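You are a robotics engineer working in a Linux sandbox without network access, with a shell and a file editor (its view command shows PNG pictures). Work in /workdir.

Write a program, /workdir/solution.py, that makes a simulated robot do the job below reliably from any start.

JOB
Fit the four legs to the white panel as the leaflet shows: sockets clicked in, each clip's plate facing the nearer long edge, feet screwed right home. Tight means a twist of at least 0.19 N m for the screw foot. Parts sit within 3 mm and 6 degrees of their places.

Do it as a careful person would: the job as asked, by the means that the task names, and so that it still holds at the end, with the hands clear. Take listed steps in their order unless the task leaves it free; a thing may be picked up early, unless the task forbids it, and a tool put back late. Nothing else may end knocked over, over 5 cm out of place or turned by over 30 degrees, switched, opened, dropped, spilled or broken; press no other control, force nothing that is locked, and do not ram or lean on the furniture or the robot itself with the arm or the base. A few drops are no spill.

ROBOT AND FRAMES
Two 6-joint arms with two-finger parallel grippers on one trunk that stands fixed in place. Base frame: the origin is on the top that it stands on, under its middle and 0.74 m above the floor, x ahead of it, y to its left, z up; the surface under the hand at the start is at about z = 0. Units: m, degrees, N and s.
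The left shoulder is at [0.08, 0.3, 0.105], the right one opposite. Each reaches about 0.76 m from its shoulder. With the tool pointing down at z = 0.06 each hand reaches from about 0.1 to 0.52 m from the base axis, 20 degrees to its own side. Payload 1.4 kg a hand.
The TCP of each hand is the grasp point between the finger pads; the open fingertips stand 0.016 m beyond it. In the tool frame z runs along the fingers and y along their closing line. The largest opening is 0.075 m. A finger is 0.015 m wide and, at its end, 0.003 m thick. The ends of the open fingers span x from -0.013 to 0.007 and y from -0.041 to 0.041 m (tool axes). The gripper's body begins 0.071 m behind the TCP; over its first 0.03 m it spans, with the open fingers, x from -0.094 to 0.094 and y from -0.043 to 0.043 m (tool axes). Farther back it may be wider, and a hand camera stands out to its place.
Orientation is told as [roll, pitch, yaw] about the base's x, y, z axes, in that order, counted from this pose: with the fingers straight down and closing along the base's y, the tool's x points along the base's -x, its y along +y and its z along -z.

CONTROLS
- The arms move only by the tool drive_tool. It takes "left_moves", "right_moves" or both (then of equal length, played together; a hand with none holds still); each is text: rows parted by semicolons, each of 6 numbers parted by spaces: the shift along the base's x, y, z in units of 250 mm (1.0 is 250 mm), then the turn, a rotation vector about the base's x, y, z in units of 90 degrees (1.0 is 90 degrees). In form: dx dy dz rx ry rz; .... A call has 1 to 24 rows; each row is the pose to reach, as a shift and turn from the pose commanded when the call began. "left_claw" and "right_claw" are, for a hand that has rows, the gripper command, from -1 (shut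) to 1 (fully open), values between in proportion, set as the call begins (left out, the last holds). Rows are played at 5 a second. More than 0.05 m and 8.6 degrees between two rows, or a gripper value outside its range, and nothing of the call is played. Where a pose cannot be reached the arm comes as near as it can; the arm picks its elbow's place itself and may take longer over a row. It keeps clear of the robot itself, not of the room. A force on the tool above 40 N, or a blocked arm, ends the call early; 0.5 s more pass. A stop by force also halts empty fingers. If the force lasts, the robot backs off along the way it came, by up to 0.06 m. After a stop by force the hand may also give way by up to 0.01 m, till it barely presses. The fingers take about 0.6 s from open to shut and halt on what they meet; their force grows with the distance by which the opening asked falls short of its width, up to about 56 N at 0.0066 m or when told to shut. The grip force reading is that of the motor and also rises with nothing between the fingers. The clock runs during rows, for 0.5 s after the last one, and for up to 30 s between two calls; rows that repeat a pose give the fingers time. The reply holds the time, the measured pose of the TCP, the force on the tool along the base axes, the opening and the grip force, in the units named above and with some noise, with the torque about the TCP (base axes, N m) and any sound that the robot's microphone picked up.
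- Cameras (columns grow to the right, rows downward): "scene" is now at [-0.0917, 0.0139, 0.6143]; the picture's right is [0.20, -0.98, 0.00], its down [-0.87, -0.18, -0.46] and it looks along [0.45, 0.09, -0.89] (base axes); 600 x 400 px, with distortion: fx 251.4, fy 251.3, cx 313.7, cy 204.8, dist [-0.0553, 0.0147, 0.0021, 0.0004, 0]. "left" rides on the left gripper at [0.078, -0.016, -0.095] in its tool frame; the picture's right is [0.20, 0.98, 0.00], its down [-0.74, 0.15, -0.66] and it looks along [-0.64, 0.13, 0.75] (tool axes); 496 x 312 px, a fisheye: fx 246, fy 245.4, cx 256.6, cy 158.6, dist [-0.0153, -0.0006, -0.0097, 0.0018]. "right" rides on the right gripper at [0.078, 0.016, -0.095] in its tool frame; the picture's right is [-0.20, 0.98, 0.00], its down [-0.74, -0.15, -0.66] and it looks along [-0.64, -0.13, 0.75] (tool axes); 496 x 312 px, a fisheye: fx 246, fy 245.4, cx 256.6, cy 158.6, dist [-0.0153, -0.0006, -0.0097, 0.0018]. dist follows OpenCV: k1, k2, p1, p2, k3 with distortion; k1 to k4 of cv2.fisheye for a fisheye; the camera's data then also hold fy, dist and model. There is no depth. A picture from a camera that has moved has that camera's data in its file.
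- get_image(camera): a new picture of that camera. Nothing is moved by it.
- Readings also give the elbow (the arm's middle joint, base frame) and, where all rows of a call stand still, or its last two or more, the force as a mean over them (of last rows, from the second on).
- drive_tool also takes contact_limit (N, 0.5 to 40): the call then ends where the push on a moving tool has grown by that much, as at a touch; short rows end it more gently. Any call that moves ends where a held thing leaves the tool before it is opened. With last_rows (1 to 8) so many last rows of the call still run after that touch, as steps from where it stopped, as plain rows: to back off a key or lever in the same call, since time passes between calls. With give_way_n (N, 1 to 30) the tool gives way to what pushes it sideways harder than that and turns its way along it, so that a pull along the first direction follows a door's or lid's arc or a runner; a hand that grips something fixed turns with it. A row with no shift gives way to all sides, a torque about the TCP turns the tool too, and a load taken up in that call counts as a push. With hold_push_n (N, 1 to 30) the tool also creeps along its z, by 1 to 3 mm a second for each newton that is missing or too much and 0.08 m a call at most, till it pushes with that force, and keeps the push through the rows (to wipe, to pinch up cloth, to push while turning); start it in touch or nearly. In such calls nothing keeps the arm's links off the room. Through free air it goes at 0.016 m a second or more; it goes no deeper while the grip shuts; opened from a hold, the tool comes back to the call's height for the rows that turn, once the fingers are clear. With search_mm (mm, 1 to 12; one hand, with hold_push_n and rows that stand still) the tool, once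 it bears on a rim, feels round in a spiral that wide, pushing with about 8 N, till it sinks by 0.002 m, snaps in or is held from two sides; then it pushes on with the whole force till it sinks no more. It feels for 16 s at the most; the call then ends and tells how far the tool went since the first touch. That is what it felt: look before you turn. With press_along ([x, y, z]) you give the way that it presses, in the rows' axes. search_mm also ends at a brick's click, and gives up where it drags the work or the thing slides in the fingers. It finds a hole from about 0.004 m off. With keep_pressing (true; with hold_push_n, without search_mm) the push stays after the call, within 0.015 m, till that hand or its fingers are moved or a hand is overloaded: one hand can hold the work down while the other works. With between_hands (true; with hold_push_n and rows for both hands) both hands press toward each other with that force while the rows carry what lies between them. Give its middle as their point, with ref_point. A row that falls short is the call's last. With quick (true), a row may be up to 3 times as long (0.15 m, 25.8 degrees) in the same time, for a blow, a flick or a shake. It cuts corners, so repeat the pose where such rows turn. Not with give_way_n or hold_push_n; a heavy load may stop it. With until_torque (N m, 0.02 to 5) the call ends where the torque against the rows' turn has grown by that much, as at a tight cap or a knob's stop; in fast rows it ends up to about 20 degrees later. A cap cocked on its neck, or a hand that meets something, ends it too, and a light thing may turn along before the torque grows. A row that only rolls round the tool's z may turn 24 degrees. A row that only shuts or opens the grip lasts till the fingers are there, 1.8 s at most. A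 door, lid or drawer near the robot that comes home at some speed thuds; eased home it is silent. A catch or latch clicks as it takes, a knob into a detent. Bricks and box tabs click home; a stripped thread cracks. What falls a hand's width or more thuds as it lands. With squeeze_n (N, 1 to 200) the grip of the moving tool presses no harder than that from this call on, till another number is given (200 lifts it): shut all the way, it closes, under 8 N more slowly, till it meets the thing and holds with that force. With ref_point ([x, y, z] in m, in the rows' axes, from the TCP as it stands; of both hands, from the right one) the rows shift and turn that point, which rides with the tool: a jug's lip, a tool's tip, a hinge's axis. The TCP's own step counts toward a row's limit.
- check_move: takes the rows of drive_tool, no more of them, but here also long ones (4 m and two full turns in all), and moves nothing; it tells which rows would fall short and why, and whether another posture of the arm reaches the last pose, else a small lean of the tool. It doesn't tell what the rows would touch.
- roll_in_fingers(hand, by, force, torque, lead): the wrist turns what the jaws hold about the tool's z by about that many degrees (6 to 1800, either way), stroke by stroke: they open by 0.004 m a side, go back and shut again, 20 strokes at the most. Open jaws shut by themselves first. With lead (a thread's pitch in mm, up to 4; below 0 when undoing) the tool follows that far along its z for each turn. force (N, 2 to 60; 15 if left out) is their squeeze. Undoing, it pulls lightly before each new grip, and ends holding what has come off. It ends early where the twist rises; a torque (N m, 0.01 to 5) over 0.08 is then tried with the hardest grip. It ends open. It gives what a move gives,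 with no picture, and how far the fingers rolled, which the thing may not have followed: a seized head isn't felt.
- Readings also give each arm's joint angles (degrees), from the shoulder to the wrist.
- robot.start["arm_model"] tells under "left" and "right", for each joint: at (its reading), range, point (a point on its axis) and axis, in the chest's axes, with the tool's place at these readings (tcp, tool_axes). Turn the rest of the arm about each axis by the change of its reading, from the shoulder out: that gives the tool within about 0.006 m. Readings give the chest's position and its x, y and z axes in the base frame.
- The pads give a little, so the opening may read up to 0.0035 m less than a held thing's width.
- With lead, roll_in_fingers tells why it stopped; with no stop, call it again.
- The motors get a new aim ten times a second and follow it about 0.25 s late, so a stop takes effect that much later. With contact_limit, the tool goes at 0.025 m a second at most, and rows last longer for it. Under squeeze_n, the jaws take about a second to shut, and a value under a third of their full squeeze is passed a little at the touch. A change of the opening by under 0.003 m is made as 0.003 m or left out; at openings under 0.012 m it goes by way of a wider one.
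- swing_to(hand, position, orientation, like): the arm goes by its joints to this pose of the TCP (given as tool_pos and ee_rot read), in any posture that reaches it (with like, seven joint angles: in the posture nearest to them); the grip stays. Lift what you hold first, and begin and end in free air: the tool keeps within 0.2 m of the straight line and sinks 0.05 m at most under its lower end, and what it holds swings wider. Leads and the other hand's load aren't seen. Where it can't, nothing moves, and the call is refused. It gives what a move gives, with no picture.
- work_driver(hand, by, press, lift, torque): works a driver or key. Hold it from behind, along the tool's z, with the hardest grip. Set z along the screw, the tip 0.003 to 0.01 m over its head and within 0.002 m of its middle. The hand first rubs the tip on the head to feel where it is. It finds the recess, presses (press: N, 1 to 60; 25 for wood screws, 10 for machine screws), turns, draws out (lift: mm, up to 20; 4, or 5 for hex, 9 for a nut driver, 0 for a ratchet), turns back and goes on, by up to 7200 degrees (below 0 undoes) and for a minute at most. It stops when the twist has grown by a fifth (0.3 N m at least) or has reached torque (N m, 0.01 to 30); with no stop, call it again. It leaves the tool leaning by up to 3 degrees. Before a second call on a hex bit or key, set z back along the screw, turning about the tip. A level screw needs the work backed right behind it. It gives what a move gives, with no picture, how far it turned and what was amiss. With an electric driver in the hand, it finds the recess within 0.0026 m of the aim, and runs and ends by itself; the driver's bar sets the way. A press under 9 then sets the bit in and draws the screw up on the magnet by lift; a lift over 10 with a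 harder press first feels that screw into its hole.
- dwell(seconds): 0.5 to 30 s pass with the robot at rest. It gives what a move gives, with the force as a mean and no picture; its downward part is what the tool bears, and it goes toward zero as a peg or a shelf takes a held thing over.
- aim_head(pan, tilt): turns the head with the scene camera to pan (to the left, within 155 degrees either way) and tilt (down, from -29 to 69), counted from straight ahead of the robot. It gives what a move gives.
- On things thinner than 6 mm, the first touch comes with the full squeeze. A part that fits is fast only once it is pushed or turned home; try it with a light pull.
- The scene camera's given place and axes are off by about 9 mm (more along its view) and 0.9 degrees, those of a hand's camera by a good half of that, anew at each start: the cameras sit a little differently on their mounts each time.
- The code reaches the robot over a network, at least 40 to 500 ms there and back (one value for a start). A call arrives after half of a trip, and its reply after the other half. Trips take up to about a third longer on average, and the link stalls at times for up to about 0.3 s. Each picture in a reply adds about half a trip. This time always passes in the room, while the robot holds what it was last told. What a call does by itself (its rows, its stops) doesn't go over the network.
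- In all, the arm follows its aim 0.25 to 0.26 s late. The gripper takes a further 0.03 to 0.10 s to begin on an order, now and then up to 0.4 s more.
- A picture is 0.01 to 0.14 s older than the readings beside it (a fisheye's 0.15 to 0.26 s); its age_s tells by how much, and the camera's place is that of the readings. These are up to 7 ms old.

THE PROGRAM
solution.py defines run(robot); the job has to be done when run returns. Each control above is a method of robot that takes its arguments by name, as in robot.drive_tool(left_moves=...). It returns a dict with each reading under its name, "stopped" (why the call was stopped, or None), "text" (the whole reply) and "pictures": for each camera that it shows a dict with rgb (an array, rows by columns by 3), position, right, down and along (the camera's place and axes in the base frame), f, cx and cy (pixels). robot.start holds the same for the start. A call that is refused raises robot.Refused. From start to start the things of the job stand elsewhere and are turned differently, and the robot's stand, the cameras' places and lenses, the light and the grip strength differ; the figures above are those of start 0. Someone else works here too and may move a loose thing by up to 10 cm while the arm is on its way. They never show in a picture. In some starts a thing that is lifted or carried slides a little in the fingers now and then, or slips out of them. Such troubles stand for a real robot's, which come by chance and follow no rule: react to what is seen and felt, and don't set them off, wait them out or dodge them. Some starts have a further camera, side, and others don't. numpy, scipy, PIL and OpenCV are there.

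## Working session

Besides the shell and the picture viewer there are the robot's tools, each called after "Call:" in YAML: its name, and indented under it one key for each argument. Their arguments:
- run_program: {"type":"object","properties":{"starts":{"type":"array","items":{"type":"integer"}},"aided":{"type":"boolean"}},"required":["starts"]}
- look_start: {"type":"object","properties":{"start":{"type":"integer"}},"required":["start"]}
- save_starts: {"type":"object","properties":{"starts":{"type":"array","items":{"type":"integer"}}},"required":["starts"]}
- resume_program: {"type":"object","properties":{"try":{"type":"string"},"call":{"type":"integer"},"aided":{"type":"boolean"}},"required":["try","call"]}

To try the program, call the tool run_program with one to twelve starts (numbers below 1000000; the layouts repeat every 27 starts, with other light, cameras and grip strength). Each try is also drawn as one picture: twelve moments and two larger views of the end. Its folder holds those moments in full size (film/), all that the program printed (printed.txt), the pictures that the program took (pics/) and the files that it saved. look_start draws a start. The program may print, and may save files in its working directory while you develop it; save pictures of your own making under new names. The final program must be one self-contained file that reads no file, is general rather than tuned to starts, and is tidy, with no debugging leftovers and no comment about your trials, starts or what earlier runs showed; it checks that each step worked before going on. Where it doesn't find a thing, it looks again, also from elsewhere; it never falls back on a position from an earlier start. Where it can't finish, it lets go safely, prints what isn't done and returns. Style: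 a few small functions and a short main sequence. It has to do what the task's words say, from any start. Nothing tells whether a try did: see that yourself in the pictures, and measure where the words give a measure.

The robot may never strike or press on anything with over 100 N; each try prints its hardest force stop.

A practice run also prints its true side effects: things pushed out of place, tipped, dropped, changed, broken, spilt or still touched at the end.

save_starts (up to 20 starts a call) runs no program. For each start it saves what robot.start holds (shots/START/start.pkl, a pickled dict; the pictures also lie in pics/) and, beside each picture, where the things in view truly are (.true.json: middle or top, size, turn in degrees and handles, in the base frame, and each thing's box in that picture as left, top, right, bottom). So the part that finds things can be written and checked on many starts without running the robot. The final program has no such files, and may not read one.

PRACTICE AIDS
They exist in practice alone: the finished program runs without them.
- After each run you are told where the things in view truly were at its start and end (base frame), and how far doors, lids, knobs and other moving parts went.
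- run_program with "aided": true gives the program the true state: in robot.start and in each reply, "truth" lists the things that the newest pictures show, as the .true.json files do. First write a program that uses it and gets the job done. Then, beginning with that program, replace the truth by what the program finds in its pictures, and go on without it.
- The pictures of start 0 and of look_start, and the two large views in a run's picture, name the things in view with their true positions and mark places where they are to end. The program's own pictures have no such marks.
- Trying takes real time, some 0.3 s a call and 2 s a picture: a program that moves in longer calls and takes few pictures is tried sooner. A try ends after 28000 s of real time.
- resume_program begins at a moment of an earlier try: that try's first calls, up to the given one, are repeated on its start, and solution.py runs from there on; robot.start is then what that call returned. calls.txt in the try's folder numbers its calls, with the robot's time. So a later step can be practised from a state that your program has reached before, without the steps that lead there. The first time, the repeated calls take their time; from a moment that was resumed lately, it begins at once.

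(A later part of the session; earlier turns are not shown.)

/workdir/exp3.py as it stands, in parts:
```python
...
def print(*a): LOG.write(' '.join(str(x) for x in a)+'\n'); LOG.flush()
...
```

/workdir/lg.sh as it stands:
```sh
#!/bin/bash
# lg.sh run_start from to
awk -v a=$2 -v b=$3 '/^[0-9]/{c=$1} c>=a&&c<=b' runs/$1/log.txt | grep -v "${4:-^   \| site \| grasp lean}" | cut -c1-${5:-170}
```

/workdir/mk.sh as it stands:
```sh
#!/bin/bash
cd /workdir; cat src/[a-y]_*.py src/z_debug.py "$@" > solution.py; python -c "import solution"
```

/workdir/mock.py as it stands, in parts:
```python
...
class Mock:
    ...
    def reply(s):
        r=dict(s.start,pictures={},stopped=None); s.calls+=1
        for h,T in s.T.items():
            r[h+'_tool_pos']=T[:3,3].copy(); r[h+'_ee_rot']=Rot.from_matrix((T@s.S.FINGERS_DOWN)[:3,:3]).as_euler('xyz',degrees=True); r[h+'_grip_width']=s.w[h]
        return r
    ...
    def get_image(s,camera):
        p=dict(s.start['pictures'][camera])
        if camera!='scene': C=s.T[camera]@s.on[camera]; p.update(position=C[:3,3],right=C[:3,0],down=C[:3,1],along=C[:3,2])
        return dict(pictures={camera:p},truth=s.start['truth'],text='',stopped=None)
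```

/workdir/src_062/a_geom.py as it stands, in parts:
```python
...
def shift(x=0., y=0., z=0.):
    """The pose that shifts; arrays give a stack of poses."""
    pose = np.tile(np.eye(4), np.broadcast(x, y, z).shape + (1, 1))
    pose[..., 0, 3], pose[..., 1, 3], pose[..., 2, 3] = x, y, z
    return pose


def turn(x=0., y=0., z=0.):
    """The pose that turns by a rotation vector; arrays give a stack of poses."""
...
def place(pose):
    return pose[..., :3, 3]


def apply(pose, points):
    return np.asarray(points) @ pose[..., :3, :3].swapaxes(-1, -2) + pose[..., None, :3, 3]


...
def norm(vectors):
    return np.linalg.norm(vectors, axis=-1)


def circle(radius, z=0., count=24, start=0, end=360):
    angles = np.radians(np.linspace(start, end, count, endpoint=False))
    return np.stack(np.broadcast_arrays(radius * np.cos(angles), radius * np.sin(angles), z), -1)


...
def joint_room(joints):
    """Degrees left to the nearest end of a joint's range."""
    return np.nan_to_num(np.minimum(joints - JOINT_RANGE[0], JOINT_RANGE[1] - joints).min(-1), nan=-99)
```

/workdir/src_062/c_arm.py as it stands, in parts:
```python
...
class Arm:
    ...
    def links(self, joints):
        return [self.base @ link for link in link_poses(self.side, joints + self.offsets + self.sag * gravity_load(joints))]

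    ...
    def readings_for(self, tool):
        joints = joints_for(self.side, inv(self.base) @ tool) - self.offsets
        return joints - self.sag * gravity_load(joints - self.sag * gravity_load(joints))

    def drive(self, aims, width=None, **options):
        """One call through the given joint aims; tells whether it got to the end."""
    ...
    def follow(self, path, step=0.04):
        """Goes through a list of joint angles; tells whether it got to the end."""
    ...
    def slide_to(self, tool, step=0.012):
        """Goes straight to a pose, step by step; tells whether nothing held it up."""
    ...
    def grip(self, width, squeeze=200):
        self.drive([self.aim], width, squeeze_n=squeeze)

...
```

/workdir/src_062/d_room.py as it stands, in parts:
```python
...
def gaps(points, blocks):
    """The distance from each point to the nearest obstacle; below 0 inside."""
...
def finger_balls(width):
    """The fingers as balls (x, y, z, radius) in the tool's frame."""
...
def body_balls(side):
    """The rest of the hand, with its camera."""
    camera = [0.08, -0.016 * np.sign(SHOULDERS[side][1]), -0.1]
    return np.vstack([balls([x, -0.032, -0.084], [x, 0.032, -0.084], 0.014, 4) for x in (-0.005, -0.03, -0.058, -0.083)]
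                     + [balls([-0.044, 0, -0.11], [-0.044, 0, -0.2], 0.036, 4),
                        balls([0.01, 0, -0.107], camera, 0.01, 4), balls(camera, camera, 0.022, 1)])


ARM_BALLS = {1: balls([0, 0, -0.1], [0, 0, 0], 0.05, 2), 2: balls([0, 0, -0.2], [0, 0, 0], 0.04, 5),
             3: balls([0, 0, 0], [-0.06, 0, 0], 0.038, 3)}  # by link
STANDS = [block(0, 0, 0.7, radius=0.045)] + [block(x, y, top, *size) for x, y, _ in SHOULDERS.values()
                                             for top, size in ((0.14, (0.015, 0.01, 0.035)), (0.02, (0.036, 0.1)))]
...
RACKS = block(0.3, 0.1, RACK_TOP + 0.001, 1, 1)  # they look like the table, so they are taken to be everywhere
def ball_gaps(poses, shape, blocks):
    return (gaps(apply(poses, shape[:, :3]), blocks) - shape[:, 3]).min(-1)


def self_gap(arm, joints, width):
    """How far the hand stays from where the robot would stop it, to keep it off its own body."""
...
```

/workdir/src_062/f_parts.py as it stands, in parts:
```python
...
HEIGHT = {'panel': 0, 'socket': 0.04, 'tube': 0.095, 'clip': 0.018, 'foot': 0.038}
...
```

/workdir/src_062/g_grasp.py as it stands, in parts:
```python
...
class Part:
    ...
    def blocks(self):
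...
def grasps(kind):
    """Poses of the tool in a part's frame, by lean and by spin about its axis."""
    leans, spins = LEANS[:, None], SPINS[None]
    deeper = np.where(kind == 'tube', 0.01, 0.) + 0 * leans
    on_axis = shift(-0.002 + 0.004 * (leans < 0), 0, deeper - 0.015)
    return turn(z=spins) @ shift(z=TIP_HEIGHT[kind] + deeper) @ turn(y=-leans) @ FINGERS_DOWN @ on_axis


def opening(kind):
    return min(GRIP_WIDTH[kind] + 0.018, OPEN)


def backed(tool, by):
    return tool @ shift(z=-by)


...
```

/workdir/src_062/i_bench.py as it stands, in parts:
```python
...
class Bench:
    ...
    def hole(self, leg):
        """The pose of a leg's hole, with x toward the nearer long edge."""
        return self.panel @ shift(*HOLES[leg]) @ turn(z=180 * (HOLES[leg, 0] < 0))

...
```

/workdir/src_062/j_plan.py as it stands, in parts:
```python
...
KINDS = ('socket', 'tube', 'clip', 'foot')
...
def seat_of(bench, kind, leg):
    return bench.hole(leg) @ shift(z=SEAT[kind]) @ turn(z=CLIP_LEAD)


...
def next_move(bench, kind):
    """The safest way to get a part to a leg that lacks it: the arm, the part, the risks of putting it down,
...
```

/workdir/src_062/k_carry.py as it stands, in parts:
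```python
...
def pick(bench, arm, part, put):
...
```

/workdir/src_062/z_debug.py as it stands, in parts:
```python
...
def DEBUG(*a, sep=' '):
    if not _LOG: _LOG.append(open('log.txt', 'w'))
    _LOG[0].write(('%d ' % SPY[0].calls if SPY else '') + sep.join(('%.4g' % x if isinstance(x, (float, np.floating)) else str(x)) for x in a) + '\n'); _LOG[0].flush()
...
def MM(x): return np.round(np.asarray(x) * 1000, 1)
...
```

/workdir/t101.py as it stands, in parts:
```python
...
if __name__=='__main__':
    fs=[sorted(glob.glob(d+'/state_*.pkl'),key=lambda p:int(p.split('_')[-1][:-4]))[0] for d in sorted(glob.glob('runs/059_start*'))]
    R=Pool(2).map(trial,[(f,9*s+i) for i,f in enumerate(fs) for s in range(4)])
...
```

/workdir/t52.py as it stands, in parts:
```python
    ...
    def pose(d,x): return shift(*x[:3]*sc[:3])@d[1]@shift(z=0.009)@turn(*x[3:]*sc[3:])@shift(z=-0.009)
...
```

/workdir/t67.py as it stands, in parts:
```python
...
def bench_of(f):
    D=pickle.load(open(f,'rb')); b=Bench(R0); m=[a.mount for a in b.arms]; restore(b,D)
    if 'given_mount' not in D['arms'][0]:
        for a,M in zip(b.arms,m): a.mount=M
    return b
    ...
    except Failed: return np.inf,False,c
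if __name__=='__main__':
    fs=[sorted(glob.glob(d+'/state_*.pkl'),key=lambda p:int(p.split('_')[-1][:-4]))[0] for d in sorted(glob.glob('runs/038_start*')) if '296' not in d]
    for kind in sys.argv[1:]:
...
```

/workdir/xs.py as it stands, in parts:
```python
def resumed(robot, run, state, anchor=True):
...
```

View /workdir/v/a.png

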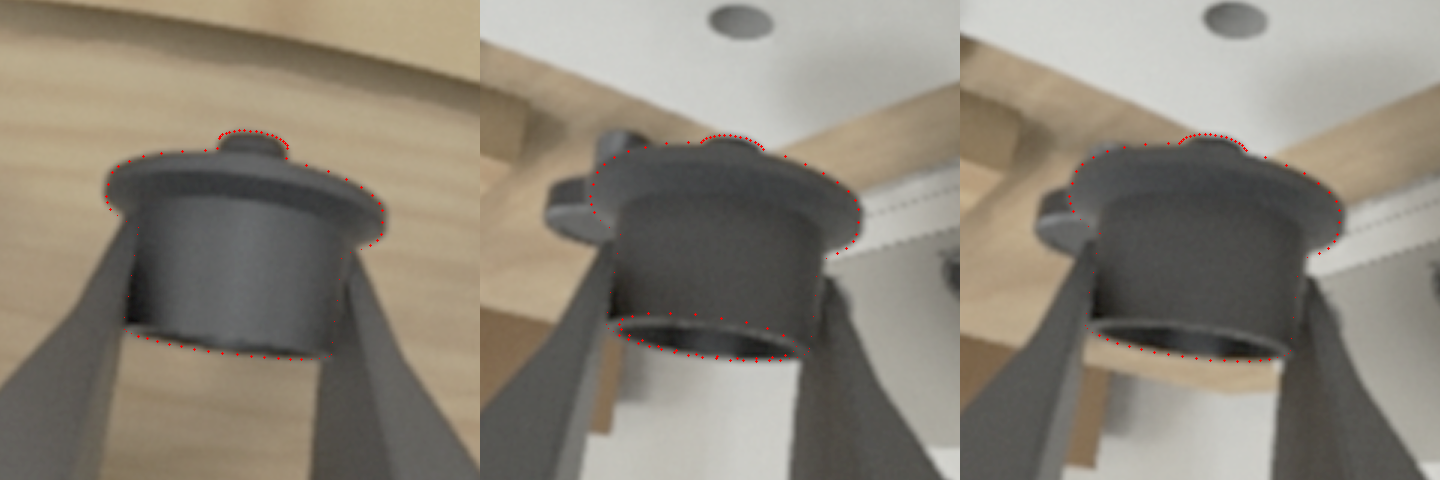

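```bash
cd /workdir && for d in runs/0{44,48,55,59,62}_start*; do awk -v d=${d#runs/} '/ move /{if(s~/F/)print d,s; s=""; k=$3} k=="socket"&&/ push /{p=$3} k=="socket"&&/ hop /{s=s" "p (/True/?"T":(p>=30?"F":"f"))} /FAILED/{s=s" FAILED"}' $d/log.txt; done | grep -v "^[0-9_a-z]* *FAILED$" | cut -c1-200; ./lg.sh 062_start419 500 525 "site\|^   [a-z]* \[" 150 | head; ./lg.sh 062_start426 1225 1245 "site\|^   [a-z]* \[" 150 | head
```

```text
044_start313  FAILED FAILED FAILED
048_start324  FAILED FAILED
048_start336  30F 36F 36F 36F 33F 36F 36F 36F 30T
048_start345  30F 36F 36F 36F 36F 36F 36F 36F 36F 36F 30T
055_start353  36F 24T
055_start372  36F 36F 36F 36F 36F 36F 36F 36F 36F 36F 36F 36F 36T
059_start408  36F 36F 36F 36F 24T
059_start411  36F 36F 36F 36F 36F 36F 36F 30T
059_start414  36F 36F 36F 24T
062_start417  36F 36F 36F 36F 36F 36F 36F 36F 36F 36F 36F 36F 36F 36F 36F 36F 36F 36F 36F 36F 36F 36F 36F 36F 36F 36F 36F 36F 36F 36F 36F FAILED
062_start421  36F 30T
062_start424  36F 36F 36F 36F 36F 24T
062_start426  36F 36F 36F 36F 30T
508    hop [ 1.2 -0.6] True [  0.9  -1.  -18.7] [ 1.1 -1.1 -0.1]
512   seated [ 0.3 -0.  -0. ] [-1.1  0.6  3.6]
521   fitted 0.651 [ 1.7 -1.5 -2. ] [-0.2 -0.1  0. ] [0.4   0.048 0.069] tilt 0 | ok off [-5 -2 -2] tilt 0 yaw 80
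522 CHECKPOINT
522 FAILED no tube can be got to its place
1228   clip 0.3979 -0.8698 [ 0.6 -1.5 -0.3] c 1/0 f 170/0 s 161/0 t 52/0 z 0.114 rel 118
1233 CHECKPOINT
1233 move foot leg 1 risk 0.5946 left [0.1235 0.0044 0.0219] direct
1234   grasp lean 25 risk 0.5946 [-77.  -5. 128.  36.   3.  12.]
1237   look 0.3301 [ 0.127 -0.02   0.032] tilt 10 | ok off [12 37 13] tilt 58 yaw -121
1237   grasp lean 25 risk 0.9642 [-70.  -3. 126.  33.  15.  13.]
1240   look 0.7247 [ 0.129 -0.034  0.028] tilt 94 | ok off [14 23  9] tilt 58 yaw -121
1240 FAILED a foot cannot be grasped
```

```bash
cd /workdir && grep -A17 "survey$" runs/062_start419/log.txt | head -18 | cut -c1-120;  awk '/^[0-9]/{c=$1} c>=690&&c<=1150' runs/062_start424/log.txt | grep  "hop\|mouth\|move\|binds\|seated\|load" | cut -c1-150 | tail -42
```

```text
158 survey
   foot [ 0.141 -0.337  0.022] tilt 1 | ok off [-7 -1  3] tilt 0 yaw 168
   foot [ 0.508 -0.122  0.02 ] tilt 1 | ok off [-5 -4  1] tilt 0 yaw -160
   clip [ 0.251 -0.171  0.036] tilt 1 yaw 179.7 | ok off [-8 -1  1] tilt 0 yaw -180
   clip [ 0.343 -0.156  0.036] tilt 1 yaw -154.8 | ok off [-8 -1  1] tilt 0 yaw -155
   clip [ 0.251 -0.323  0.037] tilt 0 yaw 180.0 | ok off [-8 -3  2] tilt 0 yaw -180
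   clip [ 0.282 -0.255  0.038] tilt 7 yaw -28.1 | ok off [-7 -1  0] tilt 7 yaw -28
   foot [ 0.399 -0.041  0.019] tilt 5 | ok off [-5 -1 -1] tilt 6 yaw -114
   foot [ 0.333 -0.403  0.023] tilt 1 | ok off [-8 -6  4] tilt 0 yaw 52
   socket [0.259 0.545 0.034] tilt 1 | ok off [-6  0  0] tilt 0 yaw -90
   socket [0.163 0.626 0.021] tilt 1 | ok off [-6  1  1] tilt 0 yaw 145
   tube [0.476 0.416 0.044] tilt 0 | ok off [-5  1 -4] tilt 0 yaw 134
   tube [0.245 0.679 0.046] tilt 1 | ok off [-5  1 -2] tilt 0 yaw 100
   socket [0.201 0.431 0.024] tilt 37 | ok off [-5  1  2] tilt 36 yaw -135
   tube [0.454 0.645 0.044] tilt 0 | ok off [ 2  2 -4] tilt 0 yaw 153
   tube [0.506 0.405 0.02 ] tilt 87 | ok off [ 25 -10 -28] tilt 0 yaw 134
   socket [0.273 0.33  0.019] tilt 3 | ok off [-5  0 -1] tilt 0 yaw -156
159 CHECKPOINT
806    hop [0.9 0.3] False [ 0.7  0.1 -0.4] [-0.5  0.4  6.2]
814    hop [1.2 2.7] False [ 2.5  3.5 -0.5] [1.3 0.3 8.4]
827   load [0.  0.  0.2] [0.4 1.3 0.2] 40.2 [0.404 0.36  0.162] tilt 1 yaw 7.7 | ok off [-8  8 -1] tilt 1 yaw 7
827   mouth 0.5858 [0.1 0.6 0.3]
842    hop [-0.6  0. ] True [ -2.    0.1 -16.2] [-0.3 -0.3  0.7]
851   seated [ 0.5  0.1 -0.3] [-0.4  0.8  3.3]
861 move clip leg 2 risk 2.297 left [ 0.2648 -0.1398  0.0348] direct
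885   load [-1.4  0.6 -2.2] [-0.2 -0.6  0.5] 39.6 [ 0.26  -0.142  0.081] tilt 1 yaw -179.4 | ok off [1 4 0] tilt 0 yaw -180
888   load [ 0.8 -0.2 -0.5] [ 0.6  1.3 -0.3] 39.6 [0.254 0.153 0.161] tilt 2 yaw -172.0 | ok off [-4  4  0] tilt 2 yaw -173
888   mouth 0.5831 [ 2.1 -0.8 -0.7]
901    hop [ 2.1 -0.9] True [  0.4  -1.5 -17.7] [ 0.1 -0.9  0.4]
910   seated [-1.3  0.8  0.9] [-1.9  1.   9.1]
920 move clip leg 0 risk 4.268 right [ 0.3278 -0.2112  0.0368] direct
942   load [ 1.  -0.1 -1.7] [-0.1  0.8 -0.3] 39.8 [ 0.333 -0.213  0.081] tilt 0 yaw -7.2 | ok off [1 6 1] tilt 0 yaw -8
945   load [ 0.5  0.2 -0.8] [-0.8  0.2 -0.5] 39.8 [0.405 0.154 0.164] tilt 0 yaw 8.9 | ok off [-5  6  1] tilt 0 yaw 7
945   mouth 0.6203 [ 1.2 -0.5  0.3]
954    hop [ 1.2 -0.6] False [3.6 3.2 0.5] [1.4 2.2 3.6]
962    hop [ 1.2 -0.6] False [3.6 1.5 0.7] [1.5 3.5 3.6]
969    hop [ 1.2 -0.3] False [3.1 2.1 0.4] [1.1 2.3 2.4]
976    hop [ 1.2 -0.6] False [2.7 1.8 0.2] [0.8 2.8 2.8]
989   load [ 0.5  0.  -0.9] [-0.4  1.6 -0.3] 39.6 [0.407 0.158 0.162] tilt 2 yaw 8.2 | ok off [-8  8  0] tilt 1 yaw 6
989   mouth 0.5702 [ 0.7  0.4 -0.2]
998    hop [0.6 0.6] False [0.8 2.6 0.4] [-3.  -1.9  0.9]
1005    hop [0.3 0.6] False [0.9 3.2 0.5] [0.8 1.5 0.5]
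1013    hop [0.6 0.6] False [ 3.8  3.1 -0.3] [1.  0.1 3.1]
1021    hop [0.  0.3] False [ 1.7  2.4 -0. ] [-0.6 -0.4  0.4]
1035   load [ 0.6 -0.1 -0.9] [ 0.1  2.5 -0.8] 39.6 [0.406 0.158 0.166] tilt 2 yaw 8.2 | ok off [-8  6  0] tilt 1 yaw 6
1035   mouth 0.6146 [0.7 0.4 0. ]
1046    hop [1.2 0.6] False [2.8 3.  1.6] [1.7 3.7 2.2]
1051    hop [0. 0.] False [2.4 2.3 0.7] [1.8 0.7 2.4]
1059    hop [1.2 0.6] False [1.7 1.9 0.4] [1.2 1.7 2.6]
1064    hop [0.  0.9] False [2.8 3.4 0.6] [1.1 2.  2.5]
1077   load [ 0.2 -0.2 -0.2] [ 0.3  0.7 -0.4] 39.6 [0.406 0.159 0.164] tilt 1 yaw 8.0 | ok off [-8  7  0] tilt 0 yaw 6
1077   mouth 0.6248 [-0.4  0.9  0. ]
1088    hop [-0.9  1.2] False [0.3 3.8 0.1] [-1.8 -1.5  1.5]
1095    hop [-0.9  1.2] False [2.9 4.1 0.9] [1.5 2.7 3.6]
1103    hop [-0.6  1.2] False [3.1 4.8 0.5] [0.2 1.1 3.3]
1112    hop [-0.9  0.3] False [ 2.2  3.9 -0.1] [1.4 0.9 2.6]
1125   load [-0.4 -0.1  0.7] [0.1 0.3 0.3] 39.6 [0.407 0.16  0.165] tilt 1 yaw 8.0 | ok off [-7  7  0] tilt 1 yaw 7
1125   mouth 0.6151 [-0.   0.3  0.4]
1140    hop [-0.3 -0.3] True [  0.2  -0.7 -16.6] [2.2 3.1 0.7]
1150   seated [ 0.5 -0.1 -0.1] [-2.2 -1.4  5.4]
```

```bash
cd /workdir && python - <<'E'
import numpy as np
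np.set_printoptions(precision=1,suppress=True,linewidth=200)
T=np.loadtxt('runs/062_start424/trace.txt')
for r in T[(T[:,0]>=945)&(T[:,0]<=969)]:
    print(int(r[0]), r[11:17], (r[5:11]-r[11:17]), r[17:20], (r[23:26]*1000))
E
grep "^94[2-5].*carry" runs/062_start424/log.txt
```

```text
946 [56.4 38.8 52.2 48.5 18.8 20.9] [ 0.  -0.4 -0.1 -0.5  0.1  0.2] [2.8 3.2 1.7] [391.5 149.7 158.9]
947 [56.3 38.7 53.7 46.9 18.7 21.2] [ 0.  -0.6  0.4 -1.   0.4  0.2] [0.9 2.4 1.4] [392.5 151.5 153.5]
948 [56.3 38.2 56.8 43.7 19.2 21.3] [ 0.  -0.2 -0.8  0.1  0.4  0.2] [-0.3 -1.3 -0.8] [394.6 152.5 145.3]
949 [56.5 38.3 57.3 43.1 19.7 21.4] [ 0.1  0.6  0.2 -0.2  0.2  0.4] [0.7 0.5 1. ] [395.2 152.6 143.1]
950 [56.5 38.7 57.3 43.  19.7 21.6] [ 0.   0.6 -0.4 -0.1 -0.3  0.3] [-1.1 -2.8 -1.4] [394.9 153.5 139.5]
951 [56.5 38.6 58.4 41.8 19.6 21.6] [ 0.1 -0.3  0.1  0.4 -0.2  0.2] [1.  2.9 1.8] [395.6 154.7 135.5]
952 [56.5 38.4 58.8 41.2 19.6 21.3] [ 0.1 -0.3  0.5  0.1 -0.2  0. ] [0.8 1.  2.4] [395.7 154.9 135.4]
953 [56.5 38.2 59.5 40.2 19.7 21.4] [ 0.1 -0.1  0.7  0.4 -0.3  0.2] [ 0.  -0.3  0.6] [396.4 156.  135.1]
954 [56.5 37.8 60.5 38.9 19.7 21.5] [ 0.1  0.6  0.8  1.  -0.3  0.2] [1.4 2.2 3.6] [397.2 157.  134.9]
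955 [56.5 37.8 60.5 38.9 19.9 21.5] [-0.   0.   0.   0.  -0.1  0. ] [ 0.3 -0.7 -1.1] [397.4 156.9 135.1]
956 [56.5 38.3 57.6 42.8 19.7 21.5] [-0.1  0.5 -0.3  0.2 -0.3  0. ] [-1.6 -2.7 -2.2] [394.9 153.3 141.7]
957 [56.3 38.7 57.3 43.  19.  21.5] [-0.   0.4  0.  -0.1  0.1  0. ] [-2.3 -1.9 -0.1] [393.8 155.  139.1]
958 [56.2 38.7 57.2 43.  19.2 21.6] [-0.1 -0.3  0.7 -0.4  0.4 -0.1] [ 0.5 -0.3  0.1] [394.5 154.7 139.4]
959 [56.2 38.8 57.7 42.9 19.8 21.6] [-0.1 -0.4  0.6 -0.4  0.2 -0.1] [0.7 0.8 0.8] [395.3 152.8 136.7]
960 [56.2 38.7 58.2 41.9 19.9 21.6] [-0.1 -0.5  0.9 -0.3  0.1 -0.1] [1.8 1.6 1.6] [396.3 154.1 135.3]
961 [56.2 38.7 58.7 40.9 19.8 21.6] [-0.1 -0.7  1.7  0.  -0.2 -0.1] [1.5 2.4 2.1] [397.5 155.9 135. ]
962 [56.2 37.7 60.6 39.2 19.7 21.4] [-0.1 -0.   1.4  1.  -0.3 -0. ] [1.5 3.5 3.6] [397.1 155.4 135. ]
963 [56.3 37.6 60.8 39.1 19.8 21.5] [-0.1  0.1 -0.2  0.2 -0.1 -0.1] [-0.3 -0.5 -0.4] [397.1 155.4 135.2]
964 [56.2 38.3 57.5 42.8 19.4 21.6] [-0.   0.6 -0.4  0.3 -0.1  0.1] [-1.5 -2.  -1.3] [395.  153.9 142.2]
965 [56.1 38.6 57.1 43.3 19.2 21.6] [ 0.1  0.7 -0.1 -0.1  0.1 -0.2] [0.4 0.9 0. ] [394.8 153.5 140.3]
966 [56.3 39.2 56.9 43.5 19.5 21.5] [ 0.   0.2  0.8 -0.7  0.2 -0.2] [-1.3 -2.3 -1.1] [395.3 153.4 135.8]
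967 [56.5 39.  57.7 42.3 19.5 21.5] [ 0.1 -0.5  0.5 -0.1  0.2 -0.2] [0.9 1.1 1. ] [396.  155.  135.3]
968 [56.5 39.1 57.7 41.9 19.5 21.5] [ 0.1 -0.8  1.4 -0.5  0.3 -0.2] [0.1 1.4 1.8] [396.7 156.2 135. ]
969 [56.4 38.1 59.9 39.9 19.6 21.4] [ 0.1 -0.1  0.9  0.4  0.2 -0.1] [1.1 2.3 2.4] [396.7 156.  134.9]
942   carry risk 1.821 [56. 40. 48. 51. 19. 21.]
```

```bash
cd /workdir && cat > t102.py <<'E'
import re,glob,numpy as np
np.set_printoptions(precision=1,suppress=True,linewidth=200)
seqs=[]
for f in sorted(glob.glob('runs/0[56][25-9]_start*/log.txt')):
    s=[]
    for l in open(f):
        w=l.split()
        if len(w)>2 and w[1]=='move': k=w[2]; s=[]
        if len(w)>2 and w[1]=='hop':
            v=[float(x) for x in re.findall(r'-?\d+\.\d*',l)]
            s.append((v[:2],v[2:5],'True' in l))
            if 'True' in l: seqs.append((f[5:17],k,s))
for kind in 'socket','tube','clip','foot':
    S=[s for _,k,s in seqs if k==kind]; print(kind,len(S),np.bincount([len(s) for s in S]))
    P=np.array([(np.subtract(a[1][:2],a[0]),np.subtract(b[1][:2],b[0])) for s in S for a,b in zip(s,s[1:]) if not b[2]])
    if len(P): print('  pairs',len(P),'rms',np.sqrt((P**2).mean()),'rms diff',np.sqrt(((P[:,0]-P[:,1])**2).mean()),'slope',(P[:,0]*P[:,1]).sum()/(P[:,0]**2).sum())
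for f,k,s in seqs:
    if k=='clip' and len(s)>4: print(f,'mean spot',np.mean([a[0] for a in s[:-1]],0),'mean landed',np.mean([a[1] for a in s[:-1]],0),'n',len(s),'last spot',s[-1][0],'in at',s[-1][1])
E
python t102.py
```

```text
socket 144 [  0 132   4   1   2   2   1   0   1   0   0   0   0   1]
  pairs 32 rms 2.163836292328974 rms diff 1.6499999999999997 slope 0.8185319263652471
tube 143 [  0 131  10   1   1]
  pairs 3 rms 2.956208156856798 rms diff 3.3830459648074545 slope 0.31815784847952194
clip 142 [ 0 98 21  7  1  3  5  1  0  2  1  0  0  1  0  0  1  1]
  pairs 105 rms 1.927791729513578 rms diff 1.0811810121123941 slope 0.8438650739681032
foot 135 [  0 134   1]
055_start372 mean spot [ 2.5 -0.4] mean landed [ 5.1 -1.1 -0.6] n 6 last spot [2.7, 0.6] in at [3.3, 1.0, -9.8]
055_start372 mean spot [ 1.  -0.5] mean landed [3.2 1.6 0.9] n 6 last spot [5.4, -2.4] in at [5.4, -2.3, -8.3]
055_start374 mean spot [-0.5 -0.1] mean landed [ 0.5  0.1 -0.4] n 9 last spot [0.6, -1.5] in at [1.1, -2.0, -8.6]
055_start376 mean spot [ 1.8 -0.6] mean landed [ 4.1  0.9 -0.9] n 5 last spot [3.6, -0.3] in at [3.7, 0.3, -9.2]
055_start377 mean spot [ 0.8 -0.3] mean landed [ 2.8  1.3 -0.1] n 16 last spot [0.6, -0.9] in at [0.6, -1.6, -12.6]
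056_start353 mean spot [ 1.4 -0.4] mean landed [ 4.   0.1 -0.5] n 6 last spot [1.8, 1.2] in at [1.5, 1.7, -11.2]
059_start408 mean spot [ 0.  -0.4] mean landed [2.  0.8 0.1] n 13 last spot [-0.9, 0.6] in at [-1.1, 1.0, -10.3]
059_start408 mean spot [0.2 0.5] mean landed [ 0.9  1.2 -0.1] n 5 last spot [-0.6, 0.3] in at [-1.1, 0.3, -10.3]
059_start409 mean spot [ 1.5 -0.9] mean landed [2.5 0.3 0.1] n 6 last spot [3.6, -0.9] in at [3.6, -2.3, -9.3]
059_start410 mean spot [ 1.3 -0.9] mean landed [ 2.9 -0.3 -0.7] n 5 last spot [1.5, 0.6] in at [1.3, 0.7, -9.9]
062_start420 mean spot [ 1.3 -0. ] mean landed [ 5.3 -1.  -0.3] n 10 last spot [0.3, 0.0] in at [1.0, -0.2, -15.7]
062_start421 mean spot [0.4 0.8] mean landed [ 1.4  0.4 -1.6] n 7 last spot [0.9, -0.9] in at [0.6, -1.1, -18.5]
062_start424 mean spot [0.2 1.6] mean landed [ 1.   1.9 -0.6] n 9 last spot [-0.6, 0.0] in at [-2.0, 0.1, -16.2]
062_start424 mean spot [0.3 0.4] mean landed [2.4 2.9 0.4] n 17 last spot [-0.3, -0.3] in at [0.2, -0.7, -16.6]
062_start426 mean spot [ 3.8 -1.1] mean landed [5.1 1.  0.4] n 6 last spot [3.3, 0.9] in at [3.6, 0.9, -15.1]
```

```bash
cd /workdir && cat > t103.py <<'E'
from t67 import *
def why(arm,tools,blocks):
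    j=arm.readings_for(np.stack([tools,backed(tools,.05),shift(z=.045)@tools])); ok=joint_room(j).min(0)>3
    if not ok.any(): return 'reach'
    j=j[:,ok]; L=arm.links(j); w=opening('tube')
    c=np.array([self_gap(arm,j,w),ball_gaps(L[-1],finger_balls(w),blocks+STANDS),ball_gaps(L[-1],body_balls(arm.side),blocks+STANDS+[RACKS]),np.min([ball_gaps(L[k],l,blocks+STANDS[:1]) for k,l in ARM_BALLS.items()],0)]).min(1)
    k=c.min(0).argmax(); return ('OK ' if c[:,k].min()>-.001 else '')+'%s'%dict(zip(['self','fing','body','arm'],MM(c[:,k]).astype(int).tolist()))+' n %d'%(c.min(0)>-.001).sum()
def trial(args):
    f,seed=args; kind='tube'; b=bench_of(f); rng=np.random.default_rng(seed)
    keep=[p for p in b.loose if p.kind==kind]; keep=keep[seed%len(keep)]; leg0=seed//4%4
    for k in KINDS[:2]:
        for leg in range(4):
            if k!=kind or leg!=leg0: b.legs[leg][k]=Part(k,seat_of(b,k,leg))
        b.loose=[p for p in b.loose if p.kind!=k]
    for _ in range(200):
        c=keep.middle+rng.uniform(0,.7)*(place(b.hole(leg0))-keep.middle)+circle(rng.uniform(.0,.08),count=360)[rng.integers(360)]; c[2]=.016
        p=Part(kind,shift(*c)@turn(*circle(90,count=360)[rng.integers(360)])@shift(z=-HEIGHT[kind]/2))
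        pts=apply(p.pose,[[0,0,z] for z in np.linspace(.005,.09,6)])
        if gaps(pts*[1,1,0]+[0,0,.04],b.blocks(b.arms[0])[len(b.fixed):]+STANDS).min()>0.017 and gaps(pts*[1,1,0]+[0,0,.015],b.fixed+STANDS).min()>0.0149: break
    else: return 'no place'
    S.LEANS=np.r_[-150:-30:5,30:151:5]; tools=(p.pose@grasps('tube')).reshape(-1,4,4)
    return '%s %s'%(c[:2].round(2),[why(a,tools,b.blocks(a)) for a in b.arms])
if __name__=='__main__':
    fs=[sorted(glob.glob(d+'/state_*.pkl'),key=lambda p:int(p.split('_')[-1][:-4]))[0] for d in sorted(glob.glob('runs/059_start*'))]
    R=Pool(2).map(trial,[(f,9*s+i) for i,f in enumerate(fs) for s in range(4)])
    for r in R: print(r.replace("'",""))
    print(sum('OK' in r for r in R),len(R))
    b=bench_of('runs/059_start412/state_704.pkl'); p=[p for p in b.loose if p.kind=='tube'][0]; print(p.pose)
    S.LEANS=np.r_[-150:-30:5,30:151:5]
    for P in p.pose,p.pose@shift(z=.095)@turn(x=180): print(place(P@shift(z=.095)),[why(a,(P@grasps('tube')).reshape(-1,4,4),b.blocks(a,p)) for a in b.arms])
E
python t103.py
```

```text
[0.1  0.14] ["OK {self: 0, fing: 2, body: 12, arm: 8} n 7", "{self: 23, fing: -7, body: 8, arm: -1} n 0"]
[0.26 0.48] ["OK {self: 127, fing: 4, body: 9, arm: 84} n 51", "{self: 197, fing: -78, body: -82, arm: -64} n 0"]
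[0.52 0.36] ["OK {self: 230, fing: 3, body: 8, arm: 99} n 8", reach]
[0.37 0.37] ["OK {self: 155, fing: 2, body: 9, arm: 116} n 14", "{self: 230, fing: -15, body: -14, arm: -10} n 0"]
[0.23 0.4 ] ["{self: 30, fing: -1, body: 0, arm: 87} n 0", "{self: 216, fing: -35, body: -36, arm: -40} n 0"]
[0.41 0.71] ["OK {self: 179, fing: 0, body: 23, arm: 98} n 2", reach]
[0.39 0.41] ["OK {self: 120, fing: 3, body: 47, arm: 41} n 15", "{self: 223, fing: -32, body: -36, arm: -38} n 0"]
[0.05 0.45] ["OK {self: 16, fing: 3, body: 8, arm: 77} n 28", "{self: 142, fing: -93, body: -98, arm: -98} n 0"]
[0.26 0.31] ["OK {self: 90, fing: 3, body: 5, arm: 32} n 35", "{self: 217, fing: -9, body: -27, arm: -9} n 0"]
[0.36 0.45] ["OK {self: 183, fing: 4, body: 9, arm: 63} n 55", reach]
[0.46 0.21] ["{self: 199, fing: -1, body: 18, arm: 2} n 0", "{self: 201, fing: -6, body: -2, arm: 75} n 0"]
[0.33 0.66] ["OK {self: 232, fing: 1, body: 7, arm: 144} n 12", reach]
[0.49 0.45] ["{self: 224, fing: -2, body: 3, arm: 38} n 0", reach]
[0.27 0.48] ["OK {self: 92, fing: 5, body: 10, arm: 105} n 38", reach]
[0.46 0.42] ["{self: 198, fing: -1, body: 4, arm: 77} n 0", reach]
[0.2  0.73] ["OK {self: 217, fing: 2, body: 7, arm: 103} n 23", reach]
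[0.09 0.52] ["OK {self: 78, fing: 1, body: 26, arm: 104} n 22", reach]
[0.32 0.52] ["OK {self: 95, fing: 4, body: 30, arm: 44} n 16", reach]
[0.39 0.43] ["OK {self: 204, fing: 2, body: 11, arm: 26} n 17", reach]
[0.32 0.41] ["OK {self: 53, fing: 3, body: 8, arm: 103} n 33", "{self: 231, fing: -30, body: -25, arm: -31} n 0"]
[0.42 0.35] ["OK {self: 165, fing: 2, body: 20, arm: 34} n 16", "{self: 233, fing: -14, body: -16, arm: -3} n 0"]
[0.14 0.31] ["{self: -6, fing: -7, body: -3, arm: 5} n 0", "{self: 199, fing: -89, body: -63, arm: -35} n 0"]
[0.35 0.47] ["OK {self: 176, fing: 4, body: 9, arm: 105} n 46", reach]
[0.05 0.5 ] ["OK {self: 5, fing: 3, body: 18, arm: 115} n 33", reach]
[0.28 0.44] ["OK {self: 138, fing: 4, body: 9, arm: 84} n 52", reach]
[0.37 0.54] ["OK {self: 114, fing: 2, body: 62, arm: 148} n 16", reach]
[0.15 0.14] ["OK {self: 18, fing: 3, body: 28, arm: 62} n 10", "{self: 78, fing: -12, body: -8, arm: 26} n 0"]
[0.19 0.46] ["OK {self: 83, fing: 3, body: 19, arm: 88} n 24", reach]
[0.52 0.47] ["OK {self: 128, fing: 1, body: 61, arm: 37} n 10", reach]
[0.18 0.38] ["{self: 7, fing: -1, body: 3, arm: 81} n 0", "{self: 218, fing: -62, body: -36, arm: -41} n 0"]
[0.12 0.41] ["OK {self: 24, fing: 1, body: 2, arm: 56} n 17", "{self: 236, fing: -93, body: -89, arm: -24} n 0"]
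[0.55 0.56] ["OK {self: 209, fing: 2, body: 7, arm: 30} n 2", reach]
[0.51 0.52] ["OK {self: 233, fing: 1, body: 9, arm: 119} n 8", reach]
[0.36 0.58] ["OK {self: 194, fing: 2, body: 7, arm: 144} n 15", reach]
[0.43 0.45] ["OK {self: 204, fing: 4, body: 9, arm: 95} n 47", reach]
[0.49 0.37] ["OK {self: 148, fing: 3, body: 16, arm: 39} n 10", "{self: 227, fing: -29, body: -23, arm: -10} n 0"]
[0.43 0.37] ["OK {self: 216, fing: 4, body: 9, arm: 93} n 21", "{self: 228, fing: -15, body: -22, arm: -4} n 0"]
[0.38 0.36] ["OK {self: 194, fing: 2, body: 7, arm: 96} n 44", "{self: 231, fing: -13, body: -22, arm: -5} n 0"]
[0.29 0.37] ["OK {self: 106, fing: 2, body: 18, arm: 108} n 12", "{self: 214, fing: -15, body: -15, arm: 0} n 0"]
[0.14 0.23] ["{self: -1, fing: -1, body: 8, arm: 7} n 0", "{self: 9, fing: -19, body: -14, arm: -2} n 0"]
[0.42 0.53] ["OK {self: 221, fing: 5, body: 10, arm: 105} n 34", reach]
[0.41 0.34] ["OK {self: 111, fing: 3, body: 31, arm: 15} n 16", "{self: 235, fing: -13, body: -7, arm: 7} n 0"]
[0.15 0.34] ["OK {self: 0, fing: 0, body: 36, arm: 140} n 4", "{self: 229, fing: -91, body: -67, arm: -39} n 0"]
[0.43 0.41] ["OK {self: 210, fing: 4, body: 9, arm: 97} n 29", "{self: 221, fing: -27, body: -25, arm: -23} n 0"]
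[0.23 0.34] ["OK {self: 9, fing: 4, body: 19, arm: 50} n 6", "{self: 125, fing: -51, body: -46, arm: -31} n 0"]
[0.17 0.43] ["OK {self: 25, fing: 4, body: 9, arm: 86} n 50", "{self: 230, fing: -49, body: -81, arm: -35} n 0"]
[0.49 0.53] ["OK {self: 205, fing: 4, body: 9, arm: 75} n 22", reach]
[0.46 0.35] ["OK {self: 196, fing: 1, body: 38, arm: 27} n 21", "{self: 241, fing: -20, body: -21, arm: 1} n 0"]
41 48
[[ 0.8938 -0.2667 -0.3604  0.159 ]
 [-0.3492  0.0899 -0.9327  0.4289]
 [ 0.2812  0.9596 -0.0128  0.0157]
 [ 0.      0.      0.      1.    ]]
[0.1248 0.3403 0.0145] ["{'self': -3, 'fing': -3, 'body': 15, 'arm': 91} n 0", "{'self': 170, 'fing': -85, 'body': -55, 'arm': -36} n 0"]
[0.159  0.4289 0.0157] ["OK {'self': 44, 'fing': 2, 'body': 8, 'arm': 74} n 15", "{'self': 237, 'fing': -93, 'body': -89, 'arm': -42} n 0"]
```

```bash
cd /workdir && for s in 425 427; do grep -n "CHECKPOINT\|move tube" runs/062_start$s/log.txt | sed -n 5,6p; done; cat > x31.py <<'E'
def TUBE(arm):
    SPY[0].get_image(camera=arm.side)
    t = min((t for t in SPY[0].last if 'tube' in t['name']), key=lambda t: norm(t['centre'] - place(arm.tool)), default=None)
    return 'none' if t is None else 'tilt %d at %s dist %.1f width %.1f grip %.1f' % (t['tilt'], MM(t['centre']), 1000 * norm(t['centre'] - place(arm.tool)), 1000 * arm.width, arm.reply[arm.side + '_gripper_force'])
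@guarded
def run(robot):
    import os
    here = int(os.getcwd().split('_start')[-1].split('_')[0])
    bench = resumed(robot, '062', STATE[here])
    arm, part, put, leg, spot = next_move(bench, 'tube')
    pick(bench, arm, part, put)
    DEBUG('picked', TUBE(arm), arm.force)
    t = arm.tool
    arm.slide_to(shift(z=0.03) @ t @ turn(y=-45), 0.02); DEBUG('turned', TUBE(arm), arm.joints.round())
    for f in 20, 10, 6, 4, 3, 2, 1:
        arm.grip(0, f); arm.drive([arm.aim] * 5); DEBUG('squeeze', f, TUBE(arm))
    for k in range(3):
        t = arm.tool
        arm.follow([arm.readings_for(shift(z=0.01) @ t), arm.readings_for(t)]); DEBUG('shaken', TUBE(arm))
E
```

```text
126:361 CHECKPOINT
127:361 move tube leg 2 risk 0.1142 left [0.4028 0.4167 0.0474] direct
129:361 CHECKPOINT
130:361 move tube leg 1 risk 0.1026 left [0.366  0.4549 0.0468] direct
```

```bash
cd /workdir && echo "STATE={425:361,427:361}" >> x31.py && ./mk.sh xs.py x31.py
```

```text
(no output)
```

Call:
resume_program:
  try: "062_start425"
  call: 361
  aided: true

```text
start 425: the program ran to its end; ended at 446 s after 63 calls; force stops 0; side effects: legs leg1 is still touched; picture: runs/063_start425/film.png
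truly, at the start (base frame, m): leg tube middle [0.216, 0.331, 0.048], turned -8.0 degrees; plinth clip middle [0.259, -0.095, 0.035], turned -90.0 degrees; leg tube middle [0.411, 0.411, 0.048], turned 6.0 degrees; plinth clip middle [0.259, -0.17, 0.035], turned -90.0 degrees; leg tube middle [0.335, 0.713, 0.048], turned 110.0 degrees; plinth clip middle [0.259, -0.245, 0.035], turned -90.0 degrees; leg tube middle [0.411, 0.645, 0.048], turned -113.0 degrees; plinth clip middle [0.321, -0.307, 0.035], turned 180.0 degrees; leg socket middle [0.307, 0.351, 0.033], turned 130.0 degrees; screw foot middle [0.371, -0.016, 0.019], turned 99.0 degrees; leg socket middle [0.171, 0.469, 0.02], turned -106.0 degrees; screw foot middle [0.223, -0.388, 0.019], turned -67.0 degrees; leg socket middle [0.17, 0.579, 0.02], turned 116.0 degrees; screw foot middle [0.429, -0.342, 0.019], turned 52.0 degrees; leg socket middle [0.232, 0.682, 0.021], turned -176.0 degrees; screw foot middle [0.151, -0.107, 0.019], turned -12.0 degrees
truly, at the end (base frame, m): leg tube middle [0.216, 0.331, 0.048], turned -8.0 degrees; plinth clip middle [0.259, -0.095, 0.035], turned -90.0 degrees; leg tube middle [0.436, 0.421, 0.132], turned 0.0 degrees; plinth clip middle [0.259, -0.17, 0.035], turned -90.0 degrees; leg tube middle [0.335, 0.713, 0.048], turned 110.0 degrees; plinth clip middle [0.259, -0.245, 0.035], turned -90.0 degrees; leg tube middle [0.411, 0.645, 0.048], turned -113.0 degrees; plinth clip middle [0.321, -0.307, 0.035], turned 180.0 degrees; leg socket middle [0.265, 0.25, 0.026], turned 148.0 degrees; screw foot middle [0.371, -0.016, 0.019], turned 99.0 degrees; leg socket middle [0.405, 0.25, 0.027], turned 161.0 degrees; screw foot middle [0.223, -0.388, 0.019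], turned -67.0 degrees; leg socket middle [0.265, 0.05, 0.026], turned -6.0 degrees; screw foot middle [0.429, -0.342, 0.019], turned 52.0 degrees; leg socket middle [0.405, 0.05, 0.026], turned 23.0 degrees; screw foot middle [0.151, -0.107, 0.019], turned -12.0 degrees
```

```bash
cd /workdir && tail -13 runs/063_start425/log.txt
```

```text
383   load [-1.1  0.1 -1.5] [-0.3 -1.2  0.1] 30 [0.402 0.416 0.093] tilt 1 | ok off [-7  5  2] tilt 0 yaw 6
384 picked tilt 0 at [409. 411.  91.] dist 41.7 width 30.0 grip 53.9 [ 0.1  0.2 -2.9]
397 turned tilt 45 at [438. 420. 133.] dist 45.6 width 30.0 grip 53.9 [ 16. -24. 137.   0.  -5.   1.]
400 squeeze 20 tilt 45 at [437. 421. 133.] dist 45.4 width 30.2 grip 22.5
403 squeeze 10 tilt 45 at [437. 421. 133.] dist 45.4 width 30.4 grip 11.8
406 squeeze 6 tilt 45 at [437. 421. 132.] dist 46.0 width 30.7 grip 6.3
409 squeeze 4 tilt 45 at [436. 421. 132.] dist 45.2 width 30.7 grip 6.4
412 squeeze 3 tilt 45 at [436. 421. 132.] dist 45.2 width 30.7 grip 6.2
415 squeeze 2 tilt 45 at [436. 421. 132.] dist 45.2 width 30.7 grip 5.4
418 squeeze 1 tilt 45 at [436. 421. 132.] dist 45.2 width 30.7 grip 5.5
420 shaken tilt 45 at [436. 421. 132.] dist 45.1 width 30.7 grip 5.5
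422 shaken tilt 45 at [436. 421. 132.] dist 45.0 width 30.7 grip 5.3
424 shaken tilt 45 at [436. 421. 132.] dist 44.9 width 30.7 grip 5.5
```

```bash
cd /workdir && ./mk.sh; cat > t104.py <<'E'
import re,glob,numpy as np
for f in sorted(glob.glob('runs/0[3456][24589]_start*/log.txt')):
    if f[5:8] not in('038','044','048','055','059','062'): continue
    out=[];n=0
    for l in open(f):
        w=l.split()
        if len(w)>2 and w[1]=='move': k=w[2]; n=0
        if len(w)>2 and w[1]=='hop': n+=10
        if len(w)>2 and w[1]=='load':
            v=[float(x) for x in re.findall(r'-?\d+\.\d*',l)]; n+=1
            if np.linalg.norm(v[:3])>4 and n<10: out.append('%s@%s#%d %s'%(k,w[0],n,np.round(v[:3]).astype(int)))
        if 'held thing left' in l: out.append('OUT %s@%s'%(k,w[0]))
    if out: print(f[5:17],'; '.join(out)[:230])
E
python t104.py; python - <<'E'
import numpy as np
np.set_printoptions(precision=3,suppress=True,linewidth=200)
for f,a,b in ('044_start302',422,429),('059_start412',520,529):
    T=np.loadtxt('/workdir/runs/%s/trace.txt'%f)
    for r in T[(T[:,0]>=a)&(T[:,0]<=b)]: print(int(r[0]),int(r[2]),r[4],r[17:20],r[23:26])
E
```

```text
038_start142 tube@453#2 [ 1  5 -1]
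038_start206 tube@385#2 [ 0  6 -1]
038_start267 tube@761#2 [ 0  6 -1]
038_start27/ tube@394#2 [ 0  5 -1]
038_start83/ tube@384#2 [ 1  4 -1]; tube@534#2 [0 7 0]
044_start300 socket@330#1 [-3  0  4]
044_start302 OUT tube@426
044_start305 foot@1500#2 [-6  1  7]
044_start307 foot@1436#1 [-3  0  4]; foot@1439#2 [ 2  0 -5]
044_start310 socket@284#1 [-1  0  5]
048_start343 socket@328#1 [-3  1  2]; foot@1422#1 [ 1  0 -5]
048_start344 socket@331#1 [-2  1  4]
048_start346 socket@284#1 [-2  1  5]
055_start367 clip@907#2 [0 0 4]
055_start374 foot@1574#1 [-2  0  4]; foot@1577#2 [ 2  0 -4]
055_start376 tube@494#1 [-3  2 -3]
059_start405 tube@597#1 [1 0 4]
059_start408 socket@333#1 [-2  1  3]
059_start411 socket@336#1 [-3  1  3]
059_start412 OUT tube@527
059_start415 tube@441#2 [ 6  0 -1]; foot@1324#1 [-2  0  4]
062_start417 socket@364#2 [1 0 7]
062_start424 socket@276#1 [-4  1  4]
062_start425 tube@434#1 [-4  2 -5]
422 1 0.0502 [-0.8  0.5  0.8] [0.052 0.538 0.091]
423 1 0.0301 [-1.3 -0.5  0.3] [0.052 0.538 0.09 ]
424 1 0.0301 [ 0.4  0.  -0.7] [0.052 0.538 0.104]
425 1 0.022 [-0.2 -1.5 -1.1] [0.052 0.539 0.119]
426 1 0.0 [ 0.2 -0.3 -2.2] [0.052 0.538 0.121]
428 1 0.0 [-1.2  0.   0.9] [0.052 0.538 0.121]
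520 1 0.0498 [1.2 0.9 1.4] [0.101 0.446 0.093]
521 1 0.031 [ 0.3 -0.3  2.7] [0.101 0.446 0.093]
522 1 0.031 [-0.3 -0.4 -1.7] [0.102 0.445 0.107]
523 1 0.031 [-0.8 -1.3 -1. ] [0.102 0.446 0.122]
524 1 0.031 [-0.4 -0.3 -1.4] [0.1   0.445 0.137]
525 1 0.031 [ 0.4 -0.1 -0.9] [0.1   0.445 0.137]
527 12 0.0 [-0.8 -1.1 -0.9] [0.195 0.417 0.157]
529 1 0.0 [-0.2  0.3  0.6] [0.195 0.417 0.157]
```

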